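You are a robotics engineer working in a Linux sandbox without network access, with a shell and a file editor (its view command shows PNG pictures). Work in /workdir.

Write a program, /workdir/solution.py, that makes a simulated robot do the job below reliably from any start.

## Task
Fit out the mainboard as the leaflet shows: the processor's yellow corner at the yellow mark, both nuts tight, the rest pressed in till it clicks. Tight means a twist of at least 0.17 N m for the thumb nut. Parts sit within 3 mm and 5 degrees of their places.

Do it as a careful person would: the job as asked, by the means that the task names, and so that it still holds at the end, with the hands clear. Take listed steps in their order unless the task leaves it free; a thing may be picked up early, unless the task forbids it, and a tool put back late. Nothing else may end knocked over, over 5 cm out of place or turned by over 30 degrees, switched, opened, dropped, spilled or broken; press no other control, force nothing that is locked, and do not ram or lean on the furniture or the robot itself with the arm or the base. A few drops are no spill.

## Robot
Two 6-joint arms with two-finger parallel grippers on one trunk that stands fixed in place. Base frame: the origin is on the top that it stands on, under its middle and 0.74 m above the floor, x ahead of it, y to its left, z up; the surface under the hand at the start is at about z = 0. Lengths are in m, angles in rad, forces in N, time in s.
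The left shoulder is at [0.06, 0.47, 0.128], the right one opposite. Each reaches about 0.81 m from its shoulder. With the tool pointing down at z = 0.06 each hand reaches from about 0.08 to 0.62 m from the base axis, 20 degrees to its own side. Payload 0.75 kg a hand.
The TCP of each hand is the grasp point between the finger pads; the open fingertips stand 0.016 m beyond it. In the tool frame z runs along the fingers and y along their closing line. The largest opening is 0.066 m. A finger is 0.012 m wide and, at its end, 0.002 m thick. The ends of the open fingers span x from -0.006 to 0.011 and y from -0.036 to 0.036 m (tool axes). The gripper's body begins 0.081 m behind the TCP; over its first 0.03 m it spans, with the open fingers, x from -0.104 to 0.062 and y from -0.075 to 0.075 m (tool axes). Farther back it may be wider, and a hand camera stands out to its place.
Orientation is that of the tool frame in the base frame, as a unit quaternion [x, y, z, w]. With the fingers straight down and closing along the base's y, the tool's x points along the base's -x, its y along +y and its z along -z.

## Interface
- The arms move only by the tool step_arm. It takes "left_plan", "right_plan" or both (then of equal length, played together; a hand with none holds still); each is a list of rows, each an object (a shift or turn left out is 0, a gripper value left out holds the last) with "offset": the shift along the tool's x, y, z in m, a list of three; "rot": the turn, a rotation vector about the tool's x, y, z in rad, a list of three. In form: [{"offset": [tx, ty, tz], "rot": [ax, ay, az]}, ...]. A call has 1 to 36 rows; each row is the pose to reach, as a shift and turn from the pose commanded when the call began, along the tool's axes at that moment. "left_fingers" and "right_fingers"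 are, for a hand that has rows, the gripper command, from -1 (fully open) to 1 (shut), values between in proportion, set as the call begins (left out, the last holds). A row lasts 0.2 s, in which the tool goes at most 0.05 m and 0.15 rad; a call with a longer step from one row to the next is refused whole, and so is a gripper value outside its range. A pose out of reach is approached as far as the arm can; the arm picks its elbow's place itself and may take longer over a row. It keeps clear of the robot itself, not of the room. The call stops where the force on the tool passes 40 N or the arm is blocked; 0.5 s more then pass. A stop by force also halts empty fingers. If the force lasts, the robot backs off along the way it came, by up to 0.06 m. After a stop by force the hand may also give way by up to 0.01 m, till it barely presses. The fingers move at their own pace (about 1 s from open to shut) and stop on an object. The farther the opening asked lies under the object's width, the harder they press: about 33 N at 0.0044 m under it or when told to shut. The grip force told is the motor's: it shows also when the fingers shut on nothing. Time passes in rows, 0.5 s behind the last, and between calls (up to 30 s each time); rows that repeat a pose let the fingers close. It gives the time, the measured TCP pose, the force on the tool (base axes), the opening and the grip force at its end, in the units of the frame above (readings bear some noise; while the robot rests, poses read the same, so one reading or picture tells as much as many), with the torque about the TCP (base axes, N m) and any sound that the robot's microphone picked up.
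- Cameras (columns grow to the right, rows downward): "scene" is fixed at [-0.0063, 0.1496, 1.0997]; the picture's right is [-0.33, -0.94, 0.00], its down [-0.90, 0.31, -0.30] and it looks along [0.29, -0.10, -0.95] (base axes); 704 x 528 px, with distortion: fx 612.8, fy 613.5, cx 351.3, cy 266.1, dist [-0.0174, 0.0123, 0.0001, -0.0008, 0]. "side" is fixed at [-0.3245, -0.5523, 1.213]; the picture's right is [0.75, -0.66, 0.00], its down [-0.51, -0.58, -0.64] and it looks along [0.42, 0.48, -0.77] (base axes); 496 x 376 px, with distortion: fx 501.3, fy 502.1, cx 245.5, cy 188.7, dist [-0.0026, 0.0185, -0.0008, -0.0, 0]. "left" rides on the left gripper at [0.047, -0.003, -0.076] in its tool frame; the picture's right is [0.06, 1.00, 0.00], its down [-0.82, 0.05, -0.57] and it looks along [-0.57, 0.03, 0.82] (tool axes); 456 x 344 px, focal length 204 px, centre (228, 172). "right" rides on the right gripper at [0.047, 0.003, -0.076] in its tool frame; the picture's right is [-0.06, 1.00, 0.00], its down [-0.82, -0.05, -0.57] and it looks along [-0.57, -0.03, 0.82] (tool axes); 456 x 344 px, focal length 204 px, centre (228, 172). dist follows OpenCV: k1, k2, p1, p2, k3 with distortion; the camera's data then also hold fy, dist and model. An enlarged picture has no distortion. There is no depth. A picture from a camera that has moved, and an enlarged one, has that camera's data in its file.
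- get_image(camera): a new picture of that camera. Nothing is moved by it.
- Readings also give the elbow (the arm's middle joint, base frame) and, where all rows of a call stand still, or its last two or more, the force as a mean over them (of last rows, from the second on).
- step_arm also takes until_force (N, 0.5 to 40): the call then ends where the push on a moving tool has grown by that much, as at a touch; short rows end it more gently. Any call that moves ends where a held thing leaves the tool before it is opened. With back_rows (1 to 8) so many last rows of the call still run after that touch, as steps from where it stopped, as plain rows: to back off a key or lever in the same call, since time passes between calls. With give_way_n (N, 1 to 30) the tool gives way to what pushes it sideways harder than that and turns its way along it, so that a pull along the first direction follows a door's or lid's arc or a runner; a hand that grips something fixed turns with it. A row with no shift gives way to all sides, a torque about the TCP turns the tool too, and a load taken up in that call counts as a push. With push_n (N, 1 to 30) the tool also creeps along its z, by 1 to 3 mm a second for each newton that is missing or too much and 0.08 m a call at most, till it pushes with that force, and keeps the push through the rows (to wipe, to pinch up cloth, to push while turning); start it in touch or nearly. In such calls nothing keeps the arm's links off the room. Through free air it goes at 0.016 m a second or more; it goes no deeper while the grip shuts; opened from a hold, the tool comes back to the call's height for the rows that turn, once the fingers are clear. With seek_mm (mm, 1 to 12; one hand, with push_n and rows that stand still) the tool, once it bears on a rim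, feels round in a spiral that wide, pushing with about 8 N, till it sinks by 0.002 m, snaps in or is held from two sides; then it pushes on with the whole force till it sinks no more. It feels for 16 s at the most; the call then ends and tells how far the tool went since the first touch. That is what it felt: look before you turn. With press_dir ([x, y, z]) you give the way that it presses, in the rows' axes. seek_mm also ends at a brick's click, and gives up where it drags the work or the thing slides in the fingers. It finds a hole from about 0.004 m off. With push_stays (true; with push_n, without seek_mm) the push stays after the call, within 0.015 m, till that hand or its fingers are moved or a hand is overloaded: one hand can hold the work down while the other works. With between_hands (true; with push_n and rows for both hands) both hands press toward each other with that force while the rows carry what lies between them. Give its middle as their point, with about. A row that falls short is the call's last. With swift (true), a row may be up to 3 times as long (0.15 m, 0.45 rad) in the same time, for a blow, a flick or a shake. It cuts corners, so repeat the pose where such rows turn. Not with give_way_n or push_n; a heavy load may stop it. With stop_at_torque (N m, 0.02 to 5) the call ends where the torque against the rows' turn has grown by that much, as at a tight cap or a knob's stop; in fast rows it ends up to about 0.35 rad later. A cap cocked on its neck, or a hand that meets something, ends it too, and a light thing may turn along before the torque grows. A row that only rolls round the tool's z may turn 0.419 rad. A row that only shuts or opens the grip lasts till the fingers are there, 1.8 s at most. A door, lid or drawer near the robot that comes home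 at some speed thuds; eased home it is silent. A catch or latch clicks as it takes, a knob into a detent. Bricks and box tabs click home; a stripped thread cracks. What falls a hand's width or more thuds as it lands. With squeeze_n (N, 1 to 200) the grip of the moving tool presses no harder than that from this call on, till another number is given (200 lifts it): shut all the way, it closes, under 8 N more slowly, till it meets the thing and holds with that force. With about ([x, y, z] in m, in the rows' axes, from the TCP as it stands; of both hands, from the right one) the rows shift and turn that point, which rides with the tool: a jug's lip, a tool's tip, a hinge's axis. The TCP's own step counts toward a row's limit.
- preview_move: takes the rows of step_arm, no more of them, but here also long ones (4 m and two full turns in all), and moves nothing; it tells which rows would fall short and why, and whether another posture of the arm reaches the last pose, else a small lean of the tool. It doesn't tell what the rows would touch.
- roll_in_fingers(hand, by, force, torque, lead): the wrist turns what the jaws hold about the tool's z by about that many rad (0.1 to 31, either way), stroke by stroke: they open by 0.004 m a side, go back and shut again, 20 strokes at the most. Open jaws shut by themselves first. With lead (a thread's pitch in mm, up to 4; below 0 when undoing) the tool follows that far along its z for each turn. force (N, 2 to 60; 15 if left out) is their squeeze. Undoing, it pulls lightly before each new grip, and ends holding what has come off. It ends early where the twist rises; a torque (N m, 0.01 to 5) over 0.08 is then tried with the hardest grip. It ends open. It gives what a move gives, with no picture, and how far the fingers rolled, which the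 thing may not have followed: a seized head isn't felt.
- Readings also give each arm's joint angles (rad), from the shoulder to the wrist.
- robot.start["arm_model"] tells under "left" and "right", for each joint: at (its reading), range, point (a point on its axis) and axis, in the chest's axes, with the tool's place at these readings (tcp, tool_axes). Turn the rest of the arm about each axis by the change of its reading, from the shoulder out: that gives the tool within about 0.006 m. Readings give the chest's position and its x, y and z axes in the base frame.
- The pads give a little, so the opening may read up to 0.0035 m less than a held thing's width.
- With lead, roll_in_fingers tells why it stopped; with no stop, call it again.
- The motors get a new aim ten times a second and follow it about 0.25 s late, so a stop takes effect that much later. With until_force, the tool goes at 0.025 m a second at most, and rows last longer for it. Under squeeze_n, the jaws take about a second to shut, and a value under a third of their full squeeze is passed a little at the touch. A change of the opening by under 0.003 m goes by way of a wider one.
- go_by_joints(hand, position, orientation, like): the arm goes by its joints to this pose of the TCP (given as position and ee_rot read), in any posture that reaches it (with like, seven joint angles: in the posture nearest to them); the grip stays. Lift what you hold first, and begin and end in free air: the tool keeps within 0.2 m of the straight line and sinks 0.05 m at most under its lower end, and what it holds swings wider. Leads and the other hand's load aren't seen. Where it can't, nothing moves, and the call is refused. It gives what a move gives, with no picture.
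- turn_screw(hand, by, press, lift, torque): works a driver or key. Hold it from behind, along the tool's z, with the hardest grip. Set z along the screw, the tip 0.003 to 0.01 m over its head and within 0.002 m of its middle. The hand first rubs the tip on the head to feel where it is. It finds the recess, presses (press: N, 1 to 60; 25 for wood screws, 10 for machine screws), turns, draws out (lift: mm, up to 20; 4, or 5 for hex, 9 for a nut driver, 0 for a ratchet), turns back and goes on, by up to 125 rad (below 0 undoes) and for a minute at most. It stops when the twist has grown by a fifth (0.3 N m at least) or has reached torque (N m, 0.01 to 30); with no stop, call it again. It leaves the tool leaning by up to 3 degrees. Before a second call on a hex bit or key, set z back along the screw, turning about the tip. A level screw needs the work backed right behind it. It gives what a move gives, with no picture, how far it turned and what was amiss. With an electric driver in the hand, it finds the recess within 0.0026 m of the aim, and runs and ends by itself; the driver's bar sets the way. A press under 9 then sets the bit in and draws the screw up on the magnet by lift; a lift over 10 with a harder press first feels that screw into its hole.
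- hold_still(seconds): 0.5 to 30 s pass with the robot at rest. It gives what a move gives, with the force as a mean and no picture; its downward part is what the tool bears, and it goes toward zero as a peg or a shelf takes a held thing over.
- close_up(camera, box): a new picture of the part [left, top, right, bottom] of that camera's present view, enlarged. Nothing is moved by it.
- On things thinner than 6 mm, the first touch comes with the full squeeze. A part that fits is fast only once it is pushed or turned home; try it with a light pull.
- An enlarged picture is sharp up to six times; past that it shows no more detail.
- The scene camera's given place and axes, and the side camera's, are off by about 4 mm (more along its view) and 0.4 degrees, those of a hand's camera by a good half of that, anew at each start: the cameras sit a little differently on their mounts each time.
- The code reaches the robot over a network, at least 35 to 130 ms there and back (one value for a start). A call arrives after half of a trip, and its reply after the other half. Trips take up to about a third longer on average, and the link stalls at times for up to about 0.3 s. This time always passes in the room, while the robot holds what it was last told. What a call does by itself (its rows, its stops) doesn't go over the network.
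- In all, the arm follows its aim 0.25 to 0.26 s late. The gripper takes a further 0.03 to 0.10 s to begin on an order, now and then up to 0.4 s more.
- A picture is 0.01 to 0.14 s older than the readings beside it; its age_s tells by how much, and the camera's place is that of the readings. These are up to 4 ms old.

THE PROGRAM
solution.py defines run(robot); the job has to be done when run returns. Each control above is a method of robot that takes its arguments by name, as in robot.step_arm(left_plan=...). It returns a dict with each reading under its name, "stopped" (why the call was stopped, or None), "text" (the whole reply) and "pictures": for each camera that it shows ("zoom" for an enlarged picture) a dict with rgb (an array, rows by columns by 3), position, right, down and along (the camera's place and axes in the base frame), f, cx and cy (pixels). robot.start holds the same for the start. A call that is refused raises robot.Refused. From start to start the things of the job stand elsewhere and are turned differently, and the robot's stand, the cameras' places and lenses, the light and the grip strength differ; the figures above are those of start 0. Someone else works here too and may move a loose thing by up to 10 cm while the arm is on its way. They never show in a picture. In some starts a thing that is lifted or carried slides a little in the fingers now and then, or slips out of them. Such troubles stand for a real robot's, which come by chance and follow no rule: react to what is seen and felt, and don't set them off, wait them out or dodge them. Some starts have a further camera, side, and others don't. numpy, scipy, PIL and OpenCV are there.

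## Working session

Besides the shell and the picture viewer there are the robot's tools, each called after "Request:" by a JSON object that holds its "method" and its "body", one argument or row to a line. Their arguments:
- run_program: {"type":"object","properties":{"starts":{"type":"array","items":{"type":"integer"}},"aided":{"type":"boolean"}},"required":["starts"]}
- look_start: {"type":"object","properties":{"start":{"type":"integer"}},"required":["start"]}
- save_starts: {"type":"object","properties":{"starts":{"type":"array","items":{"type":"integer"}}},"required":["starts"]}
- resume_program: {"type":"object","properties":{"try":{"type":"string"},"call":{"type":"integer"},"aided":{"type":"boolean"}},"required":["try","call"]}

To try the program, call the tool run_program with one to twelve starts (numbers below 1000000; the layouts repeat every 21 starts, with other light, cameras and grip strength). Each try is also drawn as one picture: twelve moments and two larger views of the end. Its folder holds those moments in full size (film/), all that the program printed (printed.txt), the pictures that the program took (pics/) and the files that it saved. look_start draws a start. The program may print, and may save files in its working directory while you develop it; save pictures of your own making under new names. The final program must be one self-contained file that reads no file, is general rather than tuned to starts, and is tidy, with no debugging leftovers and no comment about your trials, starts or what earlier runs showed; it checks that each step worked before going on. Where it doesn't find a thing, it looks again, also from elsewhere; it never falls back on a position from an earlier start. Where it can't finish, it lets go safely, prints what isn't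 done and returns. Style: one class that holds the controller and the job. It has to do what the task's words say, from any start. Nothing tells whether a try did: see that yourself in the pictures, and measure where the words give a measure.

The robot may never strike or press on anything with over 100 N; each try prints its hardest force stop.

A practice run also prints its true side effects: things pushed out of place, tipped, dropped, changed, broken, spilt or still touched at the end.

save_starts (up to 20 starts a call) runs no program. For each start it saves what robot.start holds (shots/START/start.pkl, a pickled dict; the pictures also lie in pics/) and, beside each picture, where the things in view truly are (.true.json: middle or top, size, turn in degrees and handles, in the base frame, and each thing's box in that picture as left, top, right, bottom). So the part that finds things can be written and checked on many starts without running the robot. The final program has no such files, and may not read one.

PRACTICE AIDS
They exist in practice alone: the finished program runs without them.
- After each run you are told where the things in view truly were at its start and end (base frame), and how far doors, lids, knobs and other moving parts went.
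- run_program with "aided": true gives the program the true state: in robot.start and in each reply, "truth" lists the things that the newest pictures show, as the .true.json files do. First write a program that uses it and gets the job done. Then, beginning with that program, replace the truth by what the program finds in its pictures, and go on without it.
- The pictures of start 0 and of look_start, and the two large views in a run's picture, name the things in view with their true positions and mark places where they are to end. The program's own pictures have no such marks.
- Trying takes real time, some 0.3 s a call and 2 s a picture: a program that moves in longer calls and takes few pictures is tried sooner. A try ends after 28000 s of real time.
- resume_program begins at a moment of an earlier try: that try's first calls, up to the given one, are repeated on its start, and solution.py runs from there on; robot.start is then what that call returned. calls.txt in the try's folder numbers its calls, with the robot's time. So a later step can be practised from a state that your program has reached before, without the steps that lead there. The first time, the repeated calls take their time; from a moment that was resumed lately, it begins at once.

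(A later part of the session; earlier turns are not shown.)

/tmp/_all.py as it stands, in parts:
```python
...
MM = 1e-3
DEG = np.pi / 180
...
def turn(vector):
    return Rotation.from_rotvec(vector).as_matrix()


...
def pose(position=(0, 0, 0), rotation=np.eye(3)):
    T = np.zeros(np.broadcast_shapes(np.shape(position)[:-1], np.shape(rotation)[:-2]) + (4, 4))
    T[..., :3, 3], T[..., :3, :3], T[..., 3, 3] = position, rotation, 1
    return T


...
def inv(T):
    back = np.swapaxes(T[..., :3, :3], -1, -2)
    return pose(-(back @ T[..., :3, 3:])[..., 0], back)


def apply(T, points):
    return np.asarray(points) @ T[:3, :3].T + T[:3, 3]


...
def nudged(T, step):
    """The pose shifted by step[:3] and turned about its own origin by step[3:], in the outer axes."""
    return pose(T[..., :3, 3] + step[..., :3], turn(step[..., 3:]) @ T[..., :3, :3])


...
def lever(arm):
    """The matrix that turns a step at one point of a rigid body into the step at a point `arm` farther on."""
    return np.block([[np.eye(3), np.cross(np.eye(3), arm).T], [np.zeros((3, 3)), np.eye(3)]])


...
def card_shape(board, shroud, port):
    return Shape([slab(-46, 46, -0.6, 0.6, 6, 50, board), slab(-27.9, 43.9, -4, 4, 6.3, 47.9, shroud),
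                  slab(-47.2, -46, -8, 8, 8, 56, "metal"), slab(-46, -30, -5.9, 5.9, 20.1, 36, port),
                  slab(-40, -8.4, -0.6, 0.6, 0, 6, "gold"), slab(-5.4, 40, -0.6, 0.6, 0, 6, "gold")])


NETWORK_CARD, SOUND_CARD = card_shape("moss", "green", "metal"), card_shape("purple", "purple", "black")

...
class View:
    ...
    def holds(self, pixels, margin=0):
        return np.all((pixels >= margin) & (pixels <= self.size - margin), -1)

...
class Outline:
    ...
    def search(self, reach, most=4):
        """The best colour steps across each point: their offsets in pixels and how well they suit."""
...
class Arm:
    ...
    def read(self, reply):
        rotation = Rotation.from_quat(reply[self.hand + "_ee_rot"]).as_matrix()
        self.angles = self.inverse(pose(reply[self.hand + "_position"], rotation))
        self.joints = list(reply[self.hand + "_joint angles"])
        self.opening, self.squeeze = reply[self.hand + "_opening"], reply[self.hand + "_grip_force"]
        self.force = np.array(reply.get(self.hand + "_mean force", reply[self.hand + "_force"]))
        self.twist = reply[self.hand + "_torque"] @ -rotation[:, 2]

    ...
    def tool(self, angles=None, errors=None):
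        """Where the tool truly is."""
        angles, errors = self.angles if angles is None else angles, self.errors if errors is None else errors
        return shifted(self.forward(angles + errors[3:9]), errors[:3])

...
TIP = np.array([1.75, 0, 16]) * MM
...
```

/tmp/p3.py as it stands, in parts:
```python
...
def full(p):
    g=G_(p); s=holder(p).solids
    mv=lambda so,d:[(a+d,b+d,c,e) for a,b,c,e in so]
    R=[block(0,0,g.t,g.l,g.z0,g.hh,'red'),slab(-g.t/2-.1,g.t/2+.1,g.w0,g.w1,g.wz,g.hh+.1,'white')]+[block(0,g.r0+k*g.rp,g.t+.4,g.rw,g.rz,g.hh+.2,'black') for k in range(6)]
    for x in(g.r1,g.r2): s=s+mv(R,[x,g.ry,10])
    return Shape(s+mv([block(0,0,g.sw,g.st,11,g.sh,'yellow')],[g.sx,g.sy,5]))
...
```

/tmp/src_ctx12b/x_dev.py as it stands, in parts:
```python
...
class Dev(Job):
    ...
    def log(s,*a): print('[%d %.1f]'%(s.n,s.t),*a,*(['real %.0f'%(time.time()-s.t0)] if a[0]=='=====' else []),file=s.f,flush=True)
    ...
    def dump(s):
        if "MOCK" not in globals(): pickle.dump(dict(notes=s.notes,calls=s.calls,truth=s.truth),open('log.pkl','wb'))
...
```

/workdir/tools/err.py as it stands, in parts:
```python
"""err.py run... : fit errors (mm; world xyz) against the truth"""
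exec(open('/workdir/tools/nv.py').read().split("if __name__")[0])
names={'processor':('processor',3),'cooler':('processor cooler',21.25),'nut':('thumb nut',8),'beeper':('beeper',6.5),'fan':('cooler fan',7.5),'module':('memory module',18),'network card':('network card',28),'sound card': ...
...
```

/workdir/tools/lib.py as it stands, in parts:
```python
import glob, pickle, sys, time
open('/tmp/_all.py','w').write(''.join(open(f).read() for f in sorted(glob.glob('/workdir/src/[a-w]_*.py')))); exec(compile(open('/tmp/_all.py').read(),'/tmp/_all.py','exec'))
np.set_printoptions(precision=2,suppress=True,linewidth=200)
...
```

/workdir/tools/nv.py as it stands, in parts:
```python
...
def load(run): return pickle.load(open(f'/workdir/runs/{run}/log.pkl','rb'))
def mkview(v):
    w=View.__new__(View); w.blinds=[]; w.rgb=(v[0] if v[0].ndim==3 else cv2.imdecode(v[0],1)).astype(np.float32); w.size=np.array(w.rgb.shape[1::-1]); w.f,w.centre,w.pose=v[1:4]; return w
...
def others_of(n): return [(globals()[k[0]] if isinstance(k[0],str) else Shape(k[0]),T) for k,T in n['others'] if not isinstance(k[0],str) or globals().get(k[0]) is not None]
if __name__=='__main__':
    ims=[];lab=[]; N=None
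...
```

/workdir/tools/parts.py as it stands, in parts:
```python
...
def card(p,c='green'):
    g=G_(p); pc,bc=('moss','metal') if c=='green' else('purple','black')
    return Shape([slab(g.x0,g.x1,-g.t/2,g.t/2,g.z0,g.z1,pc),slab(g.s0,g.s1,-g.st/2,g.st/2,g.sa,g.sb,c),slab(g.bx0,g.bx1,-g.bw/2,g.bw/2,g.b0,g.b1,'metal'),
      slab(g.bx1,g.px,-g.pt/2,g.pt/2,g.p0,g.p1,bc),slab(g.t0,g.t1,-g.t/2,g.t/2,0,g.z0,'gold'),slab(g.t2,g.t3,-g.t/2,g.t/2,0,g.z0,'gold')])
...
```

```bash
cd /workdir && cat > /tmp/u7.py <<'E'
import sys,re; sys.argv=['x']; exec(open('/workdir/tools/nv.py').read().split("if __name__")[0])
def vec(s): return np.array([float(x) for x in re.findall(r'-?\d+\.?\d*(?:e-?\d+)?',s)])
U=np.r_[[MM]*3,[DEG]*3]; out=[]
for d in sorted(glob.glob('/workdir/runs/03[89]_*')+glob.glob('/workdir/runs/04[1-9]_*')):
    N=pickle.load(open(d+'/log.pkl','rb'))['notes']; cur=None
    for l in open(d+'/log.txt').read().splitlines()+['=====']:
        if 'TAKE' in l or '=====' in l or 'RETRY' in l or 'SEATED' in l or 'TROUBLE' in l:
            if cur and len(cur['notes'])>=2 and cur['touch']: cur['ok']='SEATED' in l; out.append(cur)
            cur=dict(run=d.split('/')[-1],notes=[],touch=[],bear=[]) if 'TAKE left' in l and ('card' in l or 'memory' in l) else None
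        elif cur is not None:
            m=re.search(r'fit (\d+) held',l)
            if m: cur['notes'].append(N[int(m[1])]); cur['i']=int(m[1])
            elif ' firm ' in l and len(cur['notes'])==1:
                n=cur['notes'][0]; G=inv(n['tool'])@n['pose']; v=vec(l.split('wild')[1])[1:]*U; cur['prior']=pose(G[:3,3]-v[:3],turn(-v[3:])@G[:3,:3])
            elif ' touch ' in l: cur['touch'].append(vec(l.split('touch')[1])[:6]*U)
            elif ' bear ' in l: cur['bear'].append(vec(l.split('bear')[1])[1:7]*U)
pickle.dump(out,open('/tmp/holds.pkl','wb')); print(len(out))
E
python3 /tmp/u7.py; cat > /tmp/u8.py <<'E'
import sys; A=sys.argv[1:]; sys.argv=['x']; exec(open('/workdir/tools/nv.py').read().split("if __name__")[0])
H=pickle.load(open('/tmp/holds.pkl','rb')); S=open('/tmp/_all.py').read()
def judge(h,G):
    n=h['notes'][-1]; D=inv(inv(n['tool'])@n['pose'])@G; L=.064 if 'memory' in n['what'] else .04
    T=nudged(np.eye(4),h['touch'][-1])@D; z=apply(T,[(-L,0,0),(L,0,0)])[:,2]
    B=nudged(np.eye(4),h['bear'][-1])@D if h['ok'] and h['bear'] else np.full((4,4),np.nan)
    return np.array([z.min()-6.2*MM,B[0,3],B[1,3],z[1]-z[0]])/MM
def run(h,g,mode):
    G=h['prior']; sc=[]
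    for k,n in enumerate(h['notes'][:2]):
        v=mkview(n['views'][-1]); v.__class__=g['View']; oth=[(g[a[0]] if isinstance(a[0],str) else g['Shape'](a[0]),T) for a,T in n['others'] if not isinstance(a[0],str) or g.get(a[0]) is not None]
        shape=g['MEMORY' if 'memory' in n['what'] else 'SOUND_CARD' if 'sound' in n['what'] else 'NETWORK_CARD']; tool=n['tool']
        axes=lever(tool[:3,:3]@(G[:3,3]-TIP))@np.kron(np.eye(2),tool[:3,:3])
        F=[g['locate'](v,shape,tool@G,axes*d*np.repeat((MM,DEG),3),oth,800) for d in mode['doubts']]
        f=mode['pick'](F,k); G=inv(tool)@f.pose; sc.append(f.score)
    return np.r_[judge(h,G),min(sc)]
D0=((0.5,1.2,1.2,0.5,0.15,0.6),(3,1.2,4,1,4,1),(6,3,6,5,10,4))
def pick0(F,k):
    f=F[1] if F[1].score>F[0].score+.05 or k==0 else F[0]
    return F[2] if F[2].score>f.score+.12 else f
def pick1(F,k):
    f=F[1] if F[1].score>F[0].score+.05 else F[0]
    return F[2] if F[2].score>f.score+.12 else f
exec(open('/tmp/modes.py').read())
def one(m):
    mode=MODES[m]; t=S
    for a,b in mode.get('edit',()): assert a in t,a; t=t.replace(a,b)
    g={}; exec(t,g); return np.array([run(h,g,mode) for h in H])
import multiprocessing as mp
with mp.Pool(2) as p: R=p.map(one,A,1)
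R=[np.array([np.r_[judge(h,h['prior']),0] for h in H])]+R; card=np.array(['card' in h['notes'][0]['what'] for h in H])
for name,o in zip(['prior']+A,R):
    for lab,m in(('card',card),('ram',~card)):
        z=o[m,0]; print('%-8s %4s'%(name,lab),'z',np.percentile(z,[0,10,50,90,100]).round(1),'x rms %.2f y rms %.2f tilt rms %.2f score'%(np.sqrt(np.nanmean(o[m,1]**2)),np.sqrt(np.nanmean(o[m,2]**2)),np.sqrt(np.mean(o[m,3]**2))),np.percentile(o[m,4],[0,50]).round(2))
if os.environ.get('V'):
    for j,h in enumerate(H):
        if card[j]==(os.environ['V']=='card'): print(h['run'][1:].replace('_start',':'),h['i'],'ok ' if h['ok'] else 'BAD',*[' '.join('%5.1f'%x for x in o[j,:4])+' |' for o in R])
E
cat > /tmp/modes.py <<'E'
STEEL=[('"hidden": ((0, 0, 0), 9.0)','"steel": ((85, 85, 85), 1.0), "hidden": ((0, 0, 0), 9.0)'),('8, 56, "metal")','8, 56, "steel")'),('card_shape("moss", "green", "metal")','card_shape("moss", "green", "steel")')]
MODES=dict(now=dict(doubts=D0,pick=pick0),firm=dict(doubts=D0,pick=pick1),steel=dict(doubts=D0,pick=pick0,edit=STEEL),steelf=dict(doubts=D0,pick=pick1,edit=STEEL))
E
V=card OMP_NUM_THREADS=1 timeout 570 python3 /tmp/u8.py now firm steel steelf
```

```text
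64
prior    card z [-4.6 -3.  -1.1  3.4 11.1] x rms 1.68 y rms 0.66 tilt rms 2.25 score [0. 0.]
prior     ram z [-4.5 -1.2 -0.   1.2  6.5] x rms 1.02 y rms 0.83 tilt rms 1.02 score [0. 0.]
now      card z [-3.1 -1.3 -0.5  1.   3.9] x rms 0.91 y rms 0.45 tilt rms 0.87 score [0.34 0.59]
now       ram z [-1.7 -0.7  0.   0.5  1.1] x rms 0.56 y rms 0.52 tilt rms 0.43 score [0.39 0.6 ]
firm     card z [-4.3 -2.4 -0.9  0.4  3.7] x rms 1.13 y rms 0.45 tilt rms 1.79 score [0.34 0.57]
firm      ram z [-4.  -1.1 -0.1  0.4  1.1] x rms 0.87 y rms 0.45 tilt rms 0.66 score [0.37 0.59]
steel    card z [-5.1 -2.9 -0.6  0.3  3.9] x rms 0.89 y rms 0.42 tilt rms 1.91 score [0.36 0.59]
steel     ram z [-1.7 -0.7  0.   0.5  1.1] x rms 0.56 y rms 0.52 tilt rms 0.43 score [0.39 0.6 ]
steelf   card z [-4.3 -2.4 -0.7  0.6  3.7] x rms 1.16 y rms 0.44 tilt rms 1.78 score [0.36 0.58]
steelf    ram z [-4.  -1.1 -0.1  0.4  1.1] x rms 0.87 y rms 0.45 tilt rms 0.66 score [0.37 0.59]
38:0 104 ok    2.8   1.9   0.8   1.6 |  -0.4   0.3   0.6   0.0 |  -0.8   0.9   0.5   1.5 |  -0.5   0.4   0.5   0.1 |  -0.7   0.9   0.5   1.5 |
38:0 119 ok   -1.4   1.1   0.5   0.8 |  -0.9   0.8   0.1   0.6 |  -1.1   1.0   0.0   0.8 |  -0.5   0.6  -0.1   0.2 |  -1.0   0.9  -0.0   0.8 |
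38:10 103 ok   -2.5   1.5   0.9   3.6 |  -2.5   0.2   0.6  -0.3 |  -2.5   1.9   0.4   3.5 |  -2.3   0.3   0.6  -0.2 |  -2.4   1.9   0.5   3.5 |
38:10 118 ok   -3.1   2.6  -0.7   1.3 |  -1.0   1.1  -0.5   0.3 |  -2.3   1.8  -0.5   1.2 |  -1.0   1.1  -0.4   0.3 |  -2.3   1.8  -0.5   1.2 |
38:8 100 ok    0.3  -3.3  -0.4  -4.0 |  -3.1  -2.3   0.5  -3.3 |  -3.1  -2.3   0.5  -3.3 |  -3.1  -2.3   0.4  -3.3 |  -3.1  -2.3   0.4  -3.3 |
38:8 115 BAD  -2.6   nan   nan   1.7 |  -0.3   nan   nan   0.0 |  -2.4   nan   nan   1.8 |  -4.4   nan   nan   3.7 |  -2.4   nan   nan   1.8 |
38:9 121 ok   -1.3  -1.5  -0.1  -3.1 |  -1.5   0.3   0.1   0.1 |  -0.9  -1.6   0.0  -3.1 |  -1.3   0.2   0.0  -0.1 |  -1.0  -1.6   0.0  -3.0 |
39:15 120 ok    0.2  -4.1   0.4  -6.8 |   0.0   0.4  -0.0  -0.1 |   0.0   0.4  -0.0  -0.1 |   0.1   0.4   0.0  -0.2 |   0.1   0.4   0.0  -0.2 |
39:15 135 ok   -0.8  -0.5  -0.5  -0.7 |  -0.3  -0.0   0.0  -0.5 |  -0.5  -0.1   0.0  -0.7 |  -0.6   0.0  -0.0  -0.4 |  -0.6  -0.1   0.1  -0.7 |
39:16 118 ok   11.1  -1.1  -0.9  -0.1 |  -1.1  -0.7  -1.0   0.7 |  -1.1  -0.7  -1.0   0.7 |  -1.2  -0.6  -0.7   0.8 |  -1.2  -0.6  -0.7   0.8 |
39:16 130 BAD   0.1   nan   nan  -0.8 |   1.3   nan   nan  -0.3 |   0.2   nan   nan  -0.8 |   1.9   nan   nan  -1.8 |   1.9   nan   nan  -1.8 |
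39:19 113 ok   -1.1   2.4  -0.5   1.2 |  -0.5   1.1  -0.4   0.1 |  -0.5   1.5  -0.3   1.0 |  -0.4   1.1  -0.4   0.1 |  -0.4   1.5  -0.3   1.0 |
39:19 128 ok    3.6   2.4  -0.4   1.1 |  -1.4   1.4   0.2  -0.2 |  -1.4   1.4   0.2  -0.2 |  -1.2   1.5   0.3  -0.1 |  -1.2   1.5   0.3  -0.1 |
39:7 113 ok    0.4   2.0  -0.6   1.0 |   0.9   2.3  -0.3   1.2 |   0.8   2.0   0.0   1.0 |   1.0   2.1  -0.0   0.6 |   0.9   2.2  -0.0   1.0 |
39:7 131 BAD  -4.5   nan   nan   4.7 |   1.1   nan   nan   0.2 |  -4.3   nan   nan   4.9 |  -5.1   nan   nan   5.8 |  -4.3   nan   nan   4.9 |
41:43 100 ok   -0.6   1.8  -1.4   0.4 |  -0.5   1.9  -0.2   0.3 |  -0.5   1.9  -0.4   0.4 |  -0.5   1.9  -0.0   0.3 |  -0.5   1.9  -0.6   0.4 |
41:43 115 ok   -1.1   1.6  -0.8   4.5 |  -0.7   0.9   0.1   3.1 |  -0.8   1.5   0.1   4.4 |  -0.5   0.9   0.3   3.3 |  -0.6   1.5   0.2   4.4 |
41:45 103 BAD   6.2   nan   nan  -2.9 |   3.9   nan   nan   0.7 |   3.7   nan   nan  -2.8 |   3.9   nan   nan   0.7 |   3.7   nan   nan  -2.8 |
41:45 134 ok   -4.6   1.0  -0.2   2.1 |  -1.1  -0.3   0.5   0.3 |  -1.1  -0.3   0.5   0.3 |  -1.1  -0.3   0.5   0.3 |  -1.1  -0.3   0.5   0.3 |
41:47 100 ok   -0.4   0.1   1.6   0.8 |  -0.0   0.0   0.8   0.4 |  -0.2   0.2   0.8   0.6 |  -0.1  -0.0   0.8   0.4 |  -0.3   0.2   0.8   0.6 |
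41:47 115 BAD  -2.8   nan   nan   2.0 |   0.0   nan   nan   0.3 |  -2.0   nan   nan   2.1 |   0.0   nan   nan   0.4 |   0.0   nan   nan   0.4 |
41:47 151 ok   -0.1  -0.7  -0.1   0.5 |  -0.9  -0.4  -0.4   0.4 |  -0.9  -0.4  -0.4   0.4 |  -0.9  -0.4  -0.4   0.4 |  -0.9  -0.4  -0.4   0.4 |
41:53 100 ok    5.6  -0.2  -0.2   0.1 |   0.3   0.4  -0.0  -0.5 |   0.3   0.4  -0.0  -0.5 |   0.3   0.4   0.0  -0.5 |   0.3   0.4   0.0  -0.5 |
41:53 115 ok   -1.4   1.0   0.8   0.7 |  -0.7   0.9   0.1  -0.4 |  -0.7   1.0   0.1   0.7 |  -1.0   0.8   0.1  -0.6 |  -0.7   1.3   0.3   0.6 |
42:54 104 ok    0.5  -0.8   0.4  -0.7 |   0.2   0.0  -0.3   0.3 |   0.5  -0.6  -0.6  -0.7 |   0.4  -0.1  -0.3   0.1 |   0.5  -0.6  -0.5  -0.7 |
42:54 119 BAD  -2.6   nan   nan   1.2 |   3.4   nan   nan  -0.3 |  -2.5   nan   nan   1.2 |  -3.4   nan   nan   6.7 |  -3.1   nan   nan   1.3 |
42:54 159 ok    0.9  -0.6   0.1  -0.9 |   0.1  -0.0  -0.7   0.2 |   0.6  -0.7  -0.8  -0.7 |   0.0  -0.0  -0.7   0.2 |   0.7  -0.7  -0.8  -0.7 |
42:55 110 ok   -2.6   1.6   0.6   1.1 |  -0.9   0.1   0.1   0.3 |  -2.0   0.7   0.0   1.2 |  -0.9   0.0   0.2   0.3 |  -2.1   0.7   0.0   1.2 |
42:55 122 ok   -1.4   0.4   0.4  -0.1 |  -0.3   0.4   0.5   0.1 |  -0.3   0.3   0.5  -0.1 |  -0.2   0.2   0.6  -0.2 |  -0.2   0.3   0.5  -0.1 |
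42:56 103 ok   -3.8   1.7   0.8   1.5 |  -0.9  -0.5  -0.7  -0.3 |  -0.9  -0.5  -0.7  -0.3 |  -1.0  -0.5  -0.7  -0.3 |  -1.0  -0.5  -0.7  -0.3 |
42:56 122 ok   -1.3   0.4  -0.3   0.2 |  -0.6   0.1   0.0   0.5 |  -0.7   0.0   0.0   0.4 |  -0.6   0.1   0.0   0.5 |  -0.7   0.1   0.0   0.4 |
42:59 107 ok   -2.0   0.9   0.3   0.6 |  -1.2  -0.1  -0.2  -0.2 |  -2.0   0.5  -0.1   0.6 |  -1.2  -0.3  -0.2  -0.5 |  -2.0   0.5  -0.2   0.6 |
42:59 122 ok   -2.2  -0.5  -0.2  -1.1 |  -0.9   0.1   0.7  -0.1 |  -1.8  -0.2   0.8  -1.0 |  -0.6   0.2   0.7   0.0 |  -1.7  -0.2   0.7  -1.0 |
```

```bash
cd /workdir && wc -l src/*.py && cat tools/build.py && cat /tmp/ed.py && cat src/x_dev.py
```

```text
   205 src/a_geometry.py
    98 src/b_models.py
   224 src/c_vision.py
   161 src/c_whole.py
   139 src/d_arm.py
   137 src/e_parts.py
   185 src/f_motion.py
   187 src/g_finding.py
   124 src/g_seeing.py
   361 src/h_handling.py
    84 src/i_nuts.py
   119 src/j_job.py
    49 src/x_dev.py
  2073 total
"""build.py [dev file ...]: concatenates src/[a-w]_*.py (+ dev files) into solution.py"""
import glob, sys
def source(): return ''.join(open(f).read() for f in sorted(glob.glob('/workdir/src/[a-w]_*.py')))
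if __name__=='__main__':
    text=source()+''.join('\n'+open(f).read() for f in sys.argv[1:])
    compile(text,'solution.py','exec'); open('/workdir/solution.py','w').write(text); print(len(text.splitlines()),'lines')
def sub(f,a,b,n=1):
    f='/workdir/src/'+f if f[0]!='/' else f
    s=open(f).read(); assert s.count(a)>=1,(f,a); open(f,'w').write(s.replace(a,b) if n==0 else s.replace(a,b,n))
import pickle, time, os, traceback
np.set_printoptions(precision=2,suppress=True,linewidth=220)
class Dev(Job):
    def __init__(s,robot):
        super().__init__(robot); s.f=open('log.txt','w'); s.notes=[]; s.n=0; s.t=robot.start['time']; s.calls=[]; s.truth={}; s.t0=time.time()
    def log(s,*a): print('[%d %.1f]'%(s.n,s.t),*a,*(['real %.0f'%(time.time()-s.t0)] if a[0]=='=====' else []),file=s.f,flush=True)
    def call(s,control,**k):
        s.n+=1; r=super().call(control,**k); s.t=r.get('time',s.t)
        for t in r.get('truth') or []: s.truth.setdefault(t['name'],[]).append((s.n,t))
        if control=='close_up':
            if 'heard' in r['text']: s.log('IMAGE heard',r['text'][-200:])
            return r
        s.calls.append((s.n,control,{a:b for a,b in k.items() if 'plan' not in a},s.left.aim.copy(),s.left.angles.copy(),s.left.force,r['text']))
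        extra=[l for l in r['text'].splitlines() if not l.startswith(('left_','right_','time','chest','truth','left joints allow','right joints allow','stops so far'))]
        if extra or r['stopped']: s.log('  reply',control,r['stopped'],'|',' '.join(extra)[:400])
        return r
    def note(s,what,arm,views,fit,others):
        s.notes.append(dict(n=s.n,what=what,hand=arm and arm.hand,views=[(cv2.imencode('.jpg',np.clip(v.rgb,0,255).astype(np.uint8),[1,97,cv2.IMWRITE_JPEG_SAMPLING_FACTOR,0x111111])[1],v.f,v.centre,v.pose.copy()) for v in views],pose=fit.pose,score=fit.score,
            others=[([k for k,v in globals().items() if v is sh] or [sh.solids],T) for sh,T in list(others)+views[0].blinds],tool=arm and arm.tool(),angles=arm and arm.angles,opening=arm and arm.opening))
        s.log('fit',len(s.notes)-1,what,'score %.2f count %d'%(fit.score,fit.count))
    def keep(s,part,what,view,others,found):
        m,T=max(found,key=lambda f:f[0]); F=type('F',(),dict(pose=T,score=m,count=0)); s.note(what+' '+part.name,s.left,[view],F,others); s.notes[-1]['guess']=part.pose
        s.log('  ',what,' '.join('%.2f'%f[0] for f in found),'mid',apply(T,part.shape.middle)*1e3,'tilt %.0f'%(np.arccos(np.clip(T[2,2],-1,1))/DEG))
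    def save(s,part):
        if "MOCK" in globals(): return
        arms={a.hand:dict({k:v for k,v in a.__dict__.items() if k not in('lens','load')},load=a.load and a.load.name) for a in s.arms}
        parts=[{k:getattr(p,k) for k in('pose','seat','seats','merit','fast','upset')} for p in s.parts]
        pickle.dump(dict(arms=arms,parts=parts,n=s.n,things=[t.pose for t in(s.board,s.holder,s.rest)],leaflets=[t.pose for t in s.leaflets],clutter=s.clutter.astype(np.float16)),open('%s%d.pkl'%(part.name.replace(' ','_'),s.setbacks),'wb'))
        s.dump()
    def dump(s):
        if "MOCK" not in globals(): pickle.dump(dict(notes=s.notes,calls=s.calls,truth=s.truth),open('log.pkl','wb'))
def mmdeg(g): return g/np.r_[[MM]*3,[DEG]*3]
def where(s,a,seat): return mmdeg(gap(inv(seat)@a.tool()@a.grasp,np.eye(4)))
def revive(robot,run,name):
    class F:
        start=pickle.load(open(f'/workdir/runs/{run}/start.pkl','rb'))
        def __getattr__(_,n): return getattr(robot,n)
    s=Dev(F()); S=pickle.load(open(f'/workdir/runs/{run}/{name}.pkl','rb'))
    for a in s.arms: a.__dict__.update(S['arms'][a.hand]); a.load=a.load and [p for p in s.parts if p.name==a.load][0]
    for p,d in zip(s.parts,S['parts']): p.__dict__.update(d)
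    s.board.pose,s.holder.pose,s.rest.pose=S['things']; s.leaflets=[Thing(LEAFLET,T) for T in S['leaflets']]; s.clutter=S['clutter'].astype(float); s.n=S['n']; s.overview=1; return s
def run(robot):
    if 'RESUME' in globals(): s=revive(robot,*RESUME)
    else:
        if "MOCK" not in globals(): pickle.dump(dict(robot.start),open('start.pkl','wb'))
        s=Dev(robot)
    try: experiment(s) if 'experiment' in globals() else s.work()
    except Exception: s.log(traceback.format_exc()); print("CRASH")
    s.log('END real %.0f cpu %.0f'%(time.time()-s.t0,time.process_time())); s.dump()
```

```bash
cd /workdir && cat src/a_geometry.py src/b_models.py
```

```text
import collections
import contextlib
import functools
import itertools

import cv2
import numpy as np
from scipy.spatial.transform import Rotation

MM = 1e-3
DEG = np.pi / 180
X, Y, UP = np.eye(3)


# ---------------------------------------------------------------- rigid poses

def turn(vector):
    return Rotation.from_rotvec(vector).as_matrix()


def swing(start, end):
    """The shortest turn from one direction to another."""
    axis = np.cross(start, end) + (1e-9, 0, 0)
    return turn(axis / norm(axis) * np.arctan2(norm(axis), start @ end))


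def pose(position=(0, 0, 0), rotation=np.eye(3)):
    T = np.zeros(np.broadcast_shapes(np.shape(position)[:-1], np.shape(rotation)[:-2]) + (4, 4))
    T[..., :3, 3], T[..., :3, :3], T[..., 3, 3] = position, rotation, 1
    return T


def flat_pose(x, y, z=0.0, yaw=0.0):
    return pose((x, y, z), turn(UP * yaw))


def yawed(T, turns):
    """The pose turned about the vertical in steps of 15 degrees, for a thing that looks the same in so many turns."""
    return [flat_pose(0, 0, 0, k * np.pi / 12) @ T for k in range(24 // turns)]


def inv(T):
    back = np.swapaxes(T[..., :3, :3], -1, -2)
    return pose(-(back @ T[..., :3, 3:])[..., 0], back)


def apply(T, points):
    return np.asarray(points) @ T[:3, :3].T + T[:3, 3]


def shifted(T, vector):
    return pose(T[..., :3, 3] + vector, T[..., :3, :3])


def nudged(T, step):
    """The pose shifted by step[:3] and turned about its own origin by step[3:], in the outer axes."""
    return pose(T[..., :3, 3] + step[..., :3], turn(step[..., 3:]) @ T[..., :3, :3])


def gap(A, B):
    """The step for which nudged(B, step) is A."""
    angle = Rotation.from_matrix(A[..., :3, :3] @ np.swapaxes(B[..., :3, :3], -1, -2)).as_rotvec()
    return np.concatenate([A[..., :3, 3] - B[..., :3, 3], angle], -1)


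def lever(arm):
    """The matrix that turns a step at one point of a rigid body into the step at a point `arm` farther on."""
    return np.block([[np.eye(3), np.cross(np.eye(3), arm).T], [np.zeros((3, 3)), np.eye(3)]])


def yaw_of(T):
    return np.arctan2(T[1, 0], T[0, 0])


def norm(v):
    return np.linalg.norm(v, axis=-1)


# ---------------------------------------------------------------- shapes

# Colour as seen beside a table of brightness 200, and how far the log of the brightness may stray.
COLOURS = {
    "table": ((200, 200, 200), 0.3), "white": ((190, 190, 190), 0.5), "metal": ((125, 125, 125), 0.65),
    "black": ((44, 44, 45), 0.5), "foam": ((62, 62, 68), 0.45), "blue": ((44, 70, 111), 0.35),
    "gold": ((135, 107, 39), 0.55), "yellow": ((205, 168, 38), 0.55), "orange": ((190, 96, 36), 0.6),
    "red": ((85, 15, 12), 0.65), "green": ((28, 110, 46), 0.55), "moss": ((42, 88, 56), 0.5),
    "purple": ((85, 44, 128), 0.55), "copper": ((125, 84, 52), 0.5), "pins": ((96, 80, 44), 0.5),
    "bore": ((48, 30, 8), 0.7), "navy": ((14, 17, 25), 0.55), "mirror": ((27, 46, 76), 0.5),
    "blades": ((100, 52, 22), 0.7), "hole": ((90, 90, 90), 0.7), "fins": ((110, 110, 110), 0.7),
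    "groove": ((50, 34, 11), 1.3), "hidden": ((0, 0, 0), 9.0),
}
COLOUR_ID = {name: i for i, name in enumerate(COLOURS)}
TABLE, FINS, HIDDEN = (COLOUR_ID[name] for name in ("table", "fins", "hidden"))


def prism(outline, z0, z1, colour, smooth=False):
    outline = np.asarray(outline, float)
    return np.c_[outline, np.full(len(outline), z0)], np.c_[outline, np.full(len(outline), z1)], colour, smooth


def slab(x0, x1, y0, y1, z0, z1, colour):
    return prism([(x0, y0), (x1, y0), (x1, y1), (x0, y1)], z0, z1, colour)


def block(x, y, width, depth, z0, z1, colour):
    return slab(x - width / 2, x + width / 2, y - depth / 2, y + depth / 2, z0, z1, colour)


def disc(x, y, radius, z0, z1, colour, sides=16):
    a = np.arange(sides) * 2 * np.pi / sides
    r = radius * (1 + 3.3 / sides ** 2)
    return prism(np.c_[x + r * np.cos(a), y + r * np.sin(a)], z0, z1, colour, True)


def taper(lower, upper):
    """A solid that runs from the bottom outline of one prism to the top outline of another."""
    return lower[0], upper[1], lower[2], lower[3]


class Shape:
    """A rigid thing made of convex solids, given in mm. A colour "a/b" is a on top and b on the sides."""

    def __init__(self, solids):
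        corners, planes, self.first, edges, colours = [], [], [], [], []
        for low, high, colour, smooth in solids:
            n, v, p = len(low), len(corners), len(planes)
            low, high = low * MM, high * MM
            corners += [*low, *high]
            sides = np.cross(np.roll(low, -1, 0) - low, high - low)
            normals = np.vstack([sides / norm(sides)[:, None], -UP, UP])
            planes += list(np.c_[normals, np.sum(normals * np.vstack([low, low[0], high[0]]), 1)])
            self.first.append(p)
            top, _, side = colour.partition("/")
            colours += [COLOUR_ID[side or top]] * (n + 1) + [COLOUR_ID[top]]
            for i in range(n):
                j = (i + 1) % n
                edges += [(v + i, v + j, p + i, p + n, 0), (v + n + i, v + n + j, p + i, p + n + 1, 0),
                          (v + j, v + n + j, p + i, p + j, smooth)]
        self.solids = solids
        self.corners, self.planes = np.array(corners), np.array(planes)
        self.edges, self.colours = np.array(edges, int), np.array(colours)
        self.last = self.first[1:] + [len(planes)]
        self.bounds = np.array([(np.vstack(s[:2]).min(0), np.vstack(s[:2]).max(0)) for s in solids]) * MM
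        self.low, self.high = self.corners.min(0), self.corners.max(0)
        self.middle = (self.low + self.high) / 2

    def cast(self, origin, rays):
        """How far along each ray the shape is first met, and on which of its planes."""
        far, which = np.full(len(rays), np.inf), np.zeros(len(rays), int)
        towards = self.bounds.mean(1) - origin
        reach = norm(self.bounds[:, 1] - self.bounds[:, 0]) / 2
        near = (towards @ (rays / norm(rays)[:, None]).T) ** 2 > (norm(towards) ** 2 - reach ** 2)[:, None]
        room = self.planes[:, 3] - self.planes[:, :3] @ origin
        for mask, a, b in zip(near, self.first, self.last):
            i = np.flatnonzero(mask)
            if not len(i):
                continue
            slope = rays[i] @ self.planes[a:b, :3].T + 1e-12
            t = room[a:b] / slope
            enter = np.where(slope < 0, t, -np.inf)
            start = enter.max(1)
            hit = (start < np.where(slope > 0, t, np.inf).min(1)) & (start > 0) & (start < far[i])
            far[i[hit]], which[i[hit]] = start[hit], a + enter[hit].argmax(1)
        return far, which

    def distance(self, points, limit):
        """The least distance from the points to the shape (below zero inside it), or the limit if that is less."""
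        reach = max(limit, 1e-9)
        points = points[np.all((points > self.low - reach) & (points < self.high + reach), 1)]
        if len(points):
            boxed = norm(np.maximum(np.maximum(self.bounds[:, 0] - points[:, None],
                                               points[:, None] - self.bounds[:, 1]), 0))
            for k in np.flatnonzero(boxed.min(0) < reach):
                near = boxed[:, k] < reach
                planes = self.planes[self.first[k]:self.last[k]]
                beyond = (points[near] @ planes[:, :3].T - planes[:, 3]).max(1)
                limit = np.where(beyond > 0, np.maximum(beyond, boxed[near, k]), beyond).min(initial=limit)
        return limit

    def resting(self, down):
        """The pose in which it rests over the origin with this direction of its own pointing down."""
        R = swing(down, -UP)
        return pose(-R @ self.middle * (1, 1, 0) - UP * (self.corners @ R[2]).min(), R)

    def skin(self, spacing):
        """Points on the sides of the solids, at most `spacing` mm apart."""
        points = []
        for low, high, _, _ in self.solids:
            for share in np.linspace(0, 1, 2 + int(norm(high - low).max() / spacing)):
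                ring = low + (high - low) * share
                for a, b in zip(ring, np.roll(ring, -1, 0)):
                    points += list(np.linspace(a, b, 1 + int(norm(b - a) / spacing), endpoint=False))
        return np.array(points) * MM


def cast(things, origin, rays):
    """Distance, colour, normal and number of what each ray meets first among (shape, pose) pairs."""
    far, colour = np.full(len(rays), np.inf), np.full(len(rays), TABLE)
    normal, number = np.zeros((len(rays), 3)), np.full(len(rays), -1)
    for k, (shape, T) in enumerate(things):
        t, which = shape.cast(apply(inv(T), origin), rays @ T[:3, :3])
        hit = t < far
        far[hit], colour[hit], number[hit] = t[hit], shape.colours[which[hit]], k
        normal[hit] = shape.planes[which[hit], :3] @ T[:3, :3].T
    return far, colour, normal, number


# ---------------------------------------------------------------- the kit (mm)

SIDES = (-1, 1)


def board_solids():
    """The board on its rig; x and y run as on the leaflet's view from above."""
    solids = [block(0, 0, 200, 200, 0, 7.6, "white/metal"), block(0, 0, 180, 180, 18.4, 20, "blue"),
              block(-22, 22, 44.1, 44.1, 20, 22.8, "black/navy"), block(-22, 22, 34.9, 34.9, 22.8, 22.9, "pins"),
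              prism([(-54, -10), (-44.9, -10), (-54, -0.9)], 20, 20.1, "yellow"),
              block(37, -69, 19.8, 19.8, 20, 21.8, "black/navy"),
              block(73, -68, 16.7, 9.3, 20, 33, "metal/mirror"), block(73, -68, 14.4, 7, 33, 33.05, "navy"),
              block(21, -30, 4.8, 4.8, 20, 22.3, "white/metal"), disc(21, -30, 1, 22.3, 27.2, "gold", 6)]
    solids += [block(-80, y, 19.8, 20.8, 20, 35.6, "metal/mirror") for y in (5, 32, 59)]
    solids += [block(x, 18, 8.7, 135.7, 20, 26.9, "black/navy") for x in (45, 75)]
    solids += [block(-36, y, 87.7, 8.7, 20, 26.9, "black/navy") for y in (-48, -76)]
    for a in SIDES:
        solids += [disc(84 * a, 84 * b, 3.1, 20, 21.1, "metal", 12) for b in SIDES]
        solids += [disc(-22 + a * (11.5 + 7.5 * k), 81.1, 2.85, 20, 25.6, "metal/mirror", 8) for k in range(4)]
        solids += [block(-22 + 21.05 * a, 22, 2, 44.1, 22.8, 25.7, "black/navy")]
        solids += [block(-22 + 15.5 * b, 22 + 21.05 * a, 13.1, 2, 22.8, 25.7, "black/navy") for b in SIDES]
        solids += [disc(-22, 22 + 43 * a, 5.4, 20, 30.6, "metal/mirror"),
                   disc(-22, 22 + 43 * a, 2.4, 30.6, 51.5, "metal", 12)]
    return solids


BOARD = Shape(board_solids())
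HOLDER = Shape([block(0, 0, 119.8, 223.8, 0.6, 16, "foam"), block(46, 30, 13, 5.5, 16, 16.05, "navy")]
               + [block(0, y, 84, 3.25, 16, 16.05, "navy") for y in (-60, -100)]
               + [block(x, 30, 3.25, 132, 16, 16.05, "navy") for x in (-30, 10)])
REST = Shape([block(0, 0, 30, 30, -14, 0, "copper")])
PROCESSOR = Shape([block(0, 0, 37.6, 37.6, 0, 1.3, "moss"), block(0, 0, 29.9, 29.9, 1.3, 6, "metal"),
                   prism([(-14.9, -14.9), (-5.3, -14.9), (-14.9, -5.3)], 6, 6.05, "yellow")])
COOLER = Shape([block(0, 0, 52, 51.7, 4.5, 9.5, "copper"), block(0, 0, 52, 51.7, 9.5, 36.5, "fins"),
                block(0, 0, 21.6, 104, 2.8, 5, "metal"), block(0, 0, 28, 28, 0, 4.5, "copper")]
               + [disc(0, 43 * a, 3.7, 5, 5.05, "hole", 12) for a in SIDES]
               + [disc(20 * a, 20 * b, 1.4, 36.5, 42.7, "metal", 6) for a in SIDES for b in SIDES])
NUT = Shape([disc(0, 0, 12.05, 5.4, 15.8, "gold", 24), disc(0, 0, 6.4, 0, 5.4, "gold"),
             disc(0, 0, 2.82, 15.8, 15.85, "bore", 12), disc(0, 0, 2.82, -0.05, 0, "bore", 12)])
PITCH, THREAD = 0.7 * MM, 4.05 * MM
FAN = Shape([block(0, 0, 49.8, 49.8, 0.1, 14.9, "black"), disc(0, 0, 22, 14.9, 14.92, "blades", 24),
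             disc(0, 0, 9.75, 14.9, 15, "orange")]
            + [disc(20 * a, 20 * b, 2.3, 14.9, 14.95, "navy", 10) for a in SIDES for b in SIDES])
BEEPER = Shape([disc(0, 0, 6.92, 0, 12.5, "black", 20), disc(0, 0, 4.5, 12.5, 13.05, "white/black"),
                disc(0, 0, 1.08, 13.05, 13.1, "black", 8), disc(0, 0, 1.3, -0.05, 0, "navy", 8)])
SINK = Shape([block(0, 0, 27.9, 27.9, 0.2, 2.2, "black"), block(0, 0, 27.9, 27.9, 2.2, 4.7, "groove/gold"),
              block(0, 0, 20.4, 20.4, 0.15, 0.2, "gold")]
             + [block((k - 3.5) * 3.79, 0, 1.47, 27.9, 4.7, 16.9, "gold/groove") for k in range(8)]
             + [block(14 * a, 0, 0.05, 27.9, 4.7, 16.88, "gold") for a in SIDES])
MEMORY = Shape([block(0, 0, 132.8, 6.8, 6.3, 36, "red"), slab(-61.2, -47.2, -3.5, 3.5, 10, 36.1, "white"),
                block(0, 0, 128, 1.3, 0, 6.3, "gold")]
               + [block(20.25 + 7.03 * k, 0, 2.1, 7.2, 27.7, 36.2, "black") for k in range(6)])
STICK = Shape([block(0, 0, 17.8, 7.8, 12, 47, "yellow"), block(0, 0, 12, 4.5, 0, 12, "metal")])


def card_shape(board, shroud, port):
    return Shape([slab(-46, 46, -0.6, 0.6, 6, 50, board), slab(-27.9, 43.9, -4, 4, 6.3, 47.9, shroud),
                  slab(-47.2, -46, -8, 8, 8, 56, "metal"), slab(-46, -30, -5.9, 5.9, 20.1, 36, port),
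                  slab(-40, -8.4, -0.6, 0.6, 0, 6, "gold"), slab(-5.4, 40, -0.6, 0.6, 0, 6, "gold")])


NETWORK_CARD, SOUND_CARD = card_shape("moss", "green", "metal"), card_shape("purple", "purple", "black")

ARM_BASE = Shape([disc(0, 0, 108, 0, 22, "hidden"), disc(0, 0, 85, 22, 175, "hidden")])
LINK = Shape([disc(0, 0, 48, -40, 340, "hidden")])
POLE = Shape([disc(0, 0, 48, 0, 30, "hidden"), disc(0, 0, 20, 30, 500, "hidden")])
LEAFLET = Shape([taper(block(0, 0, 193, 420, 0, 0, "hidden"), block(42, 0, 8, 420, 270, 270, "hidden"))])

# Places on a leaflet's face (sideways and up the sheet) that are printed on, and that are blank.
PRINTED = ([(100 * a + u, 42 + w) for a in SIDES for u, w in ((0, 0), (22, 0), (-22, 0), (0, 20), (0, -18))]
           + [(u, w) for u in (-150, -50, 50, 150) for w in (125, 215)])
BLANK = ([(a * u, w) for a in SIDES for u in (25, 175) for w in (15, 42, 65)]
         + [(a * 205, w) for a in SIDES for w in (42, 125, 215)] + [(u, 285) for u in (-60, -120, -180)])

# Cross-sections of a finger in tool axes: z, the span in x, and the span in y beyond half the opening.
FINGER = [(-72, -20, 20, 7, 27), (-50, -28, 28, 6.7, 26), (-23, -18, 16.5, 4, 15), (16, -3, 6.5, 0, 1.5)]
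HAND_BODY = Shape([slab(-18, 21, -75, 75, -98, -72, "hidden"), slab(40, 62, -12, 12, -96, -70, "hidden"),
                   slab(-112, 30, -26, 26, -138, -93, "hidden"), slab(-27, 27, -35, 35, -225, -138, "hidden")])


def fingers(opening, grow=0.0):
    solids, half = [], opening / MM / 2
    for side in SIDES:
        cuts = [slab(x0 - grow, x1 + grow, *sorted((side * (half + y0 - grow), side * (half + y1 + grow))),
                     z + grow * (z > 0), z + grow * (z > 0), "hidden") for z, x0, x1, y0, y1 in FINGER]
        solids += [taper(a, b) for a, b in zip(cuts, cuts[1:])]
    return Shape(solids)


@functools.lru_cache(maxsize=None)
def cached_skin(opening, spacing):
    return np.vstack([fingers(opening * MM).skin(spacing), HAND_BODY.skin(3 * spacing)])


def hand_skin(opening, spacing):
    return cached_skin(round(opening / MM), spacing)
```

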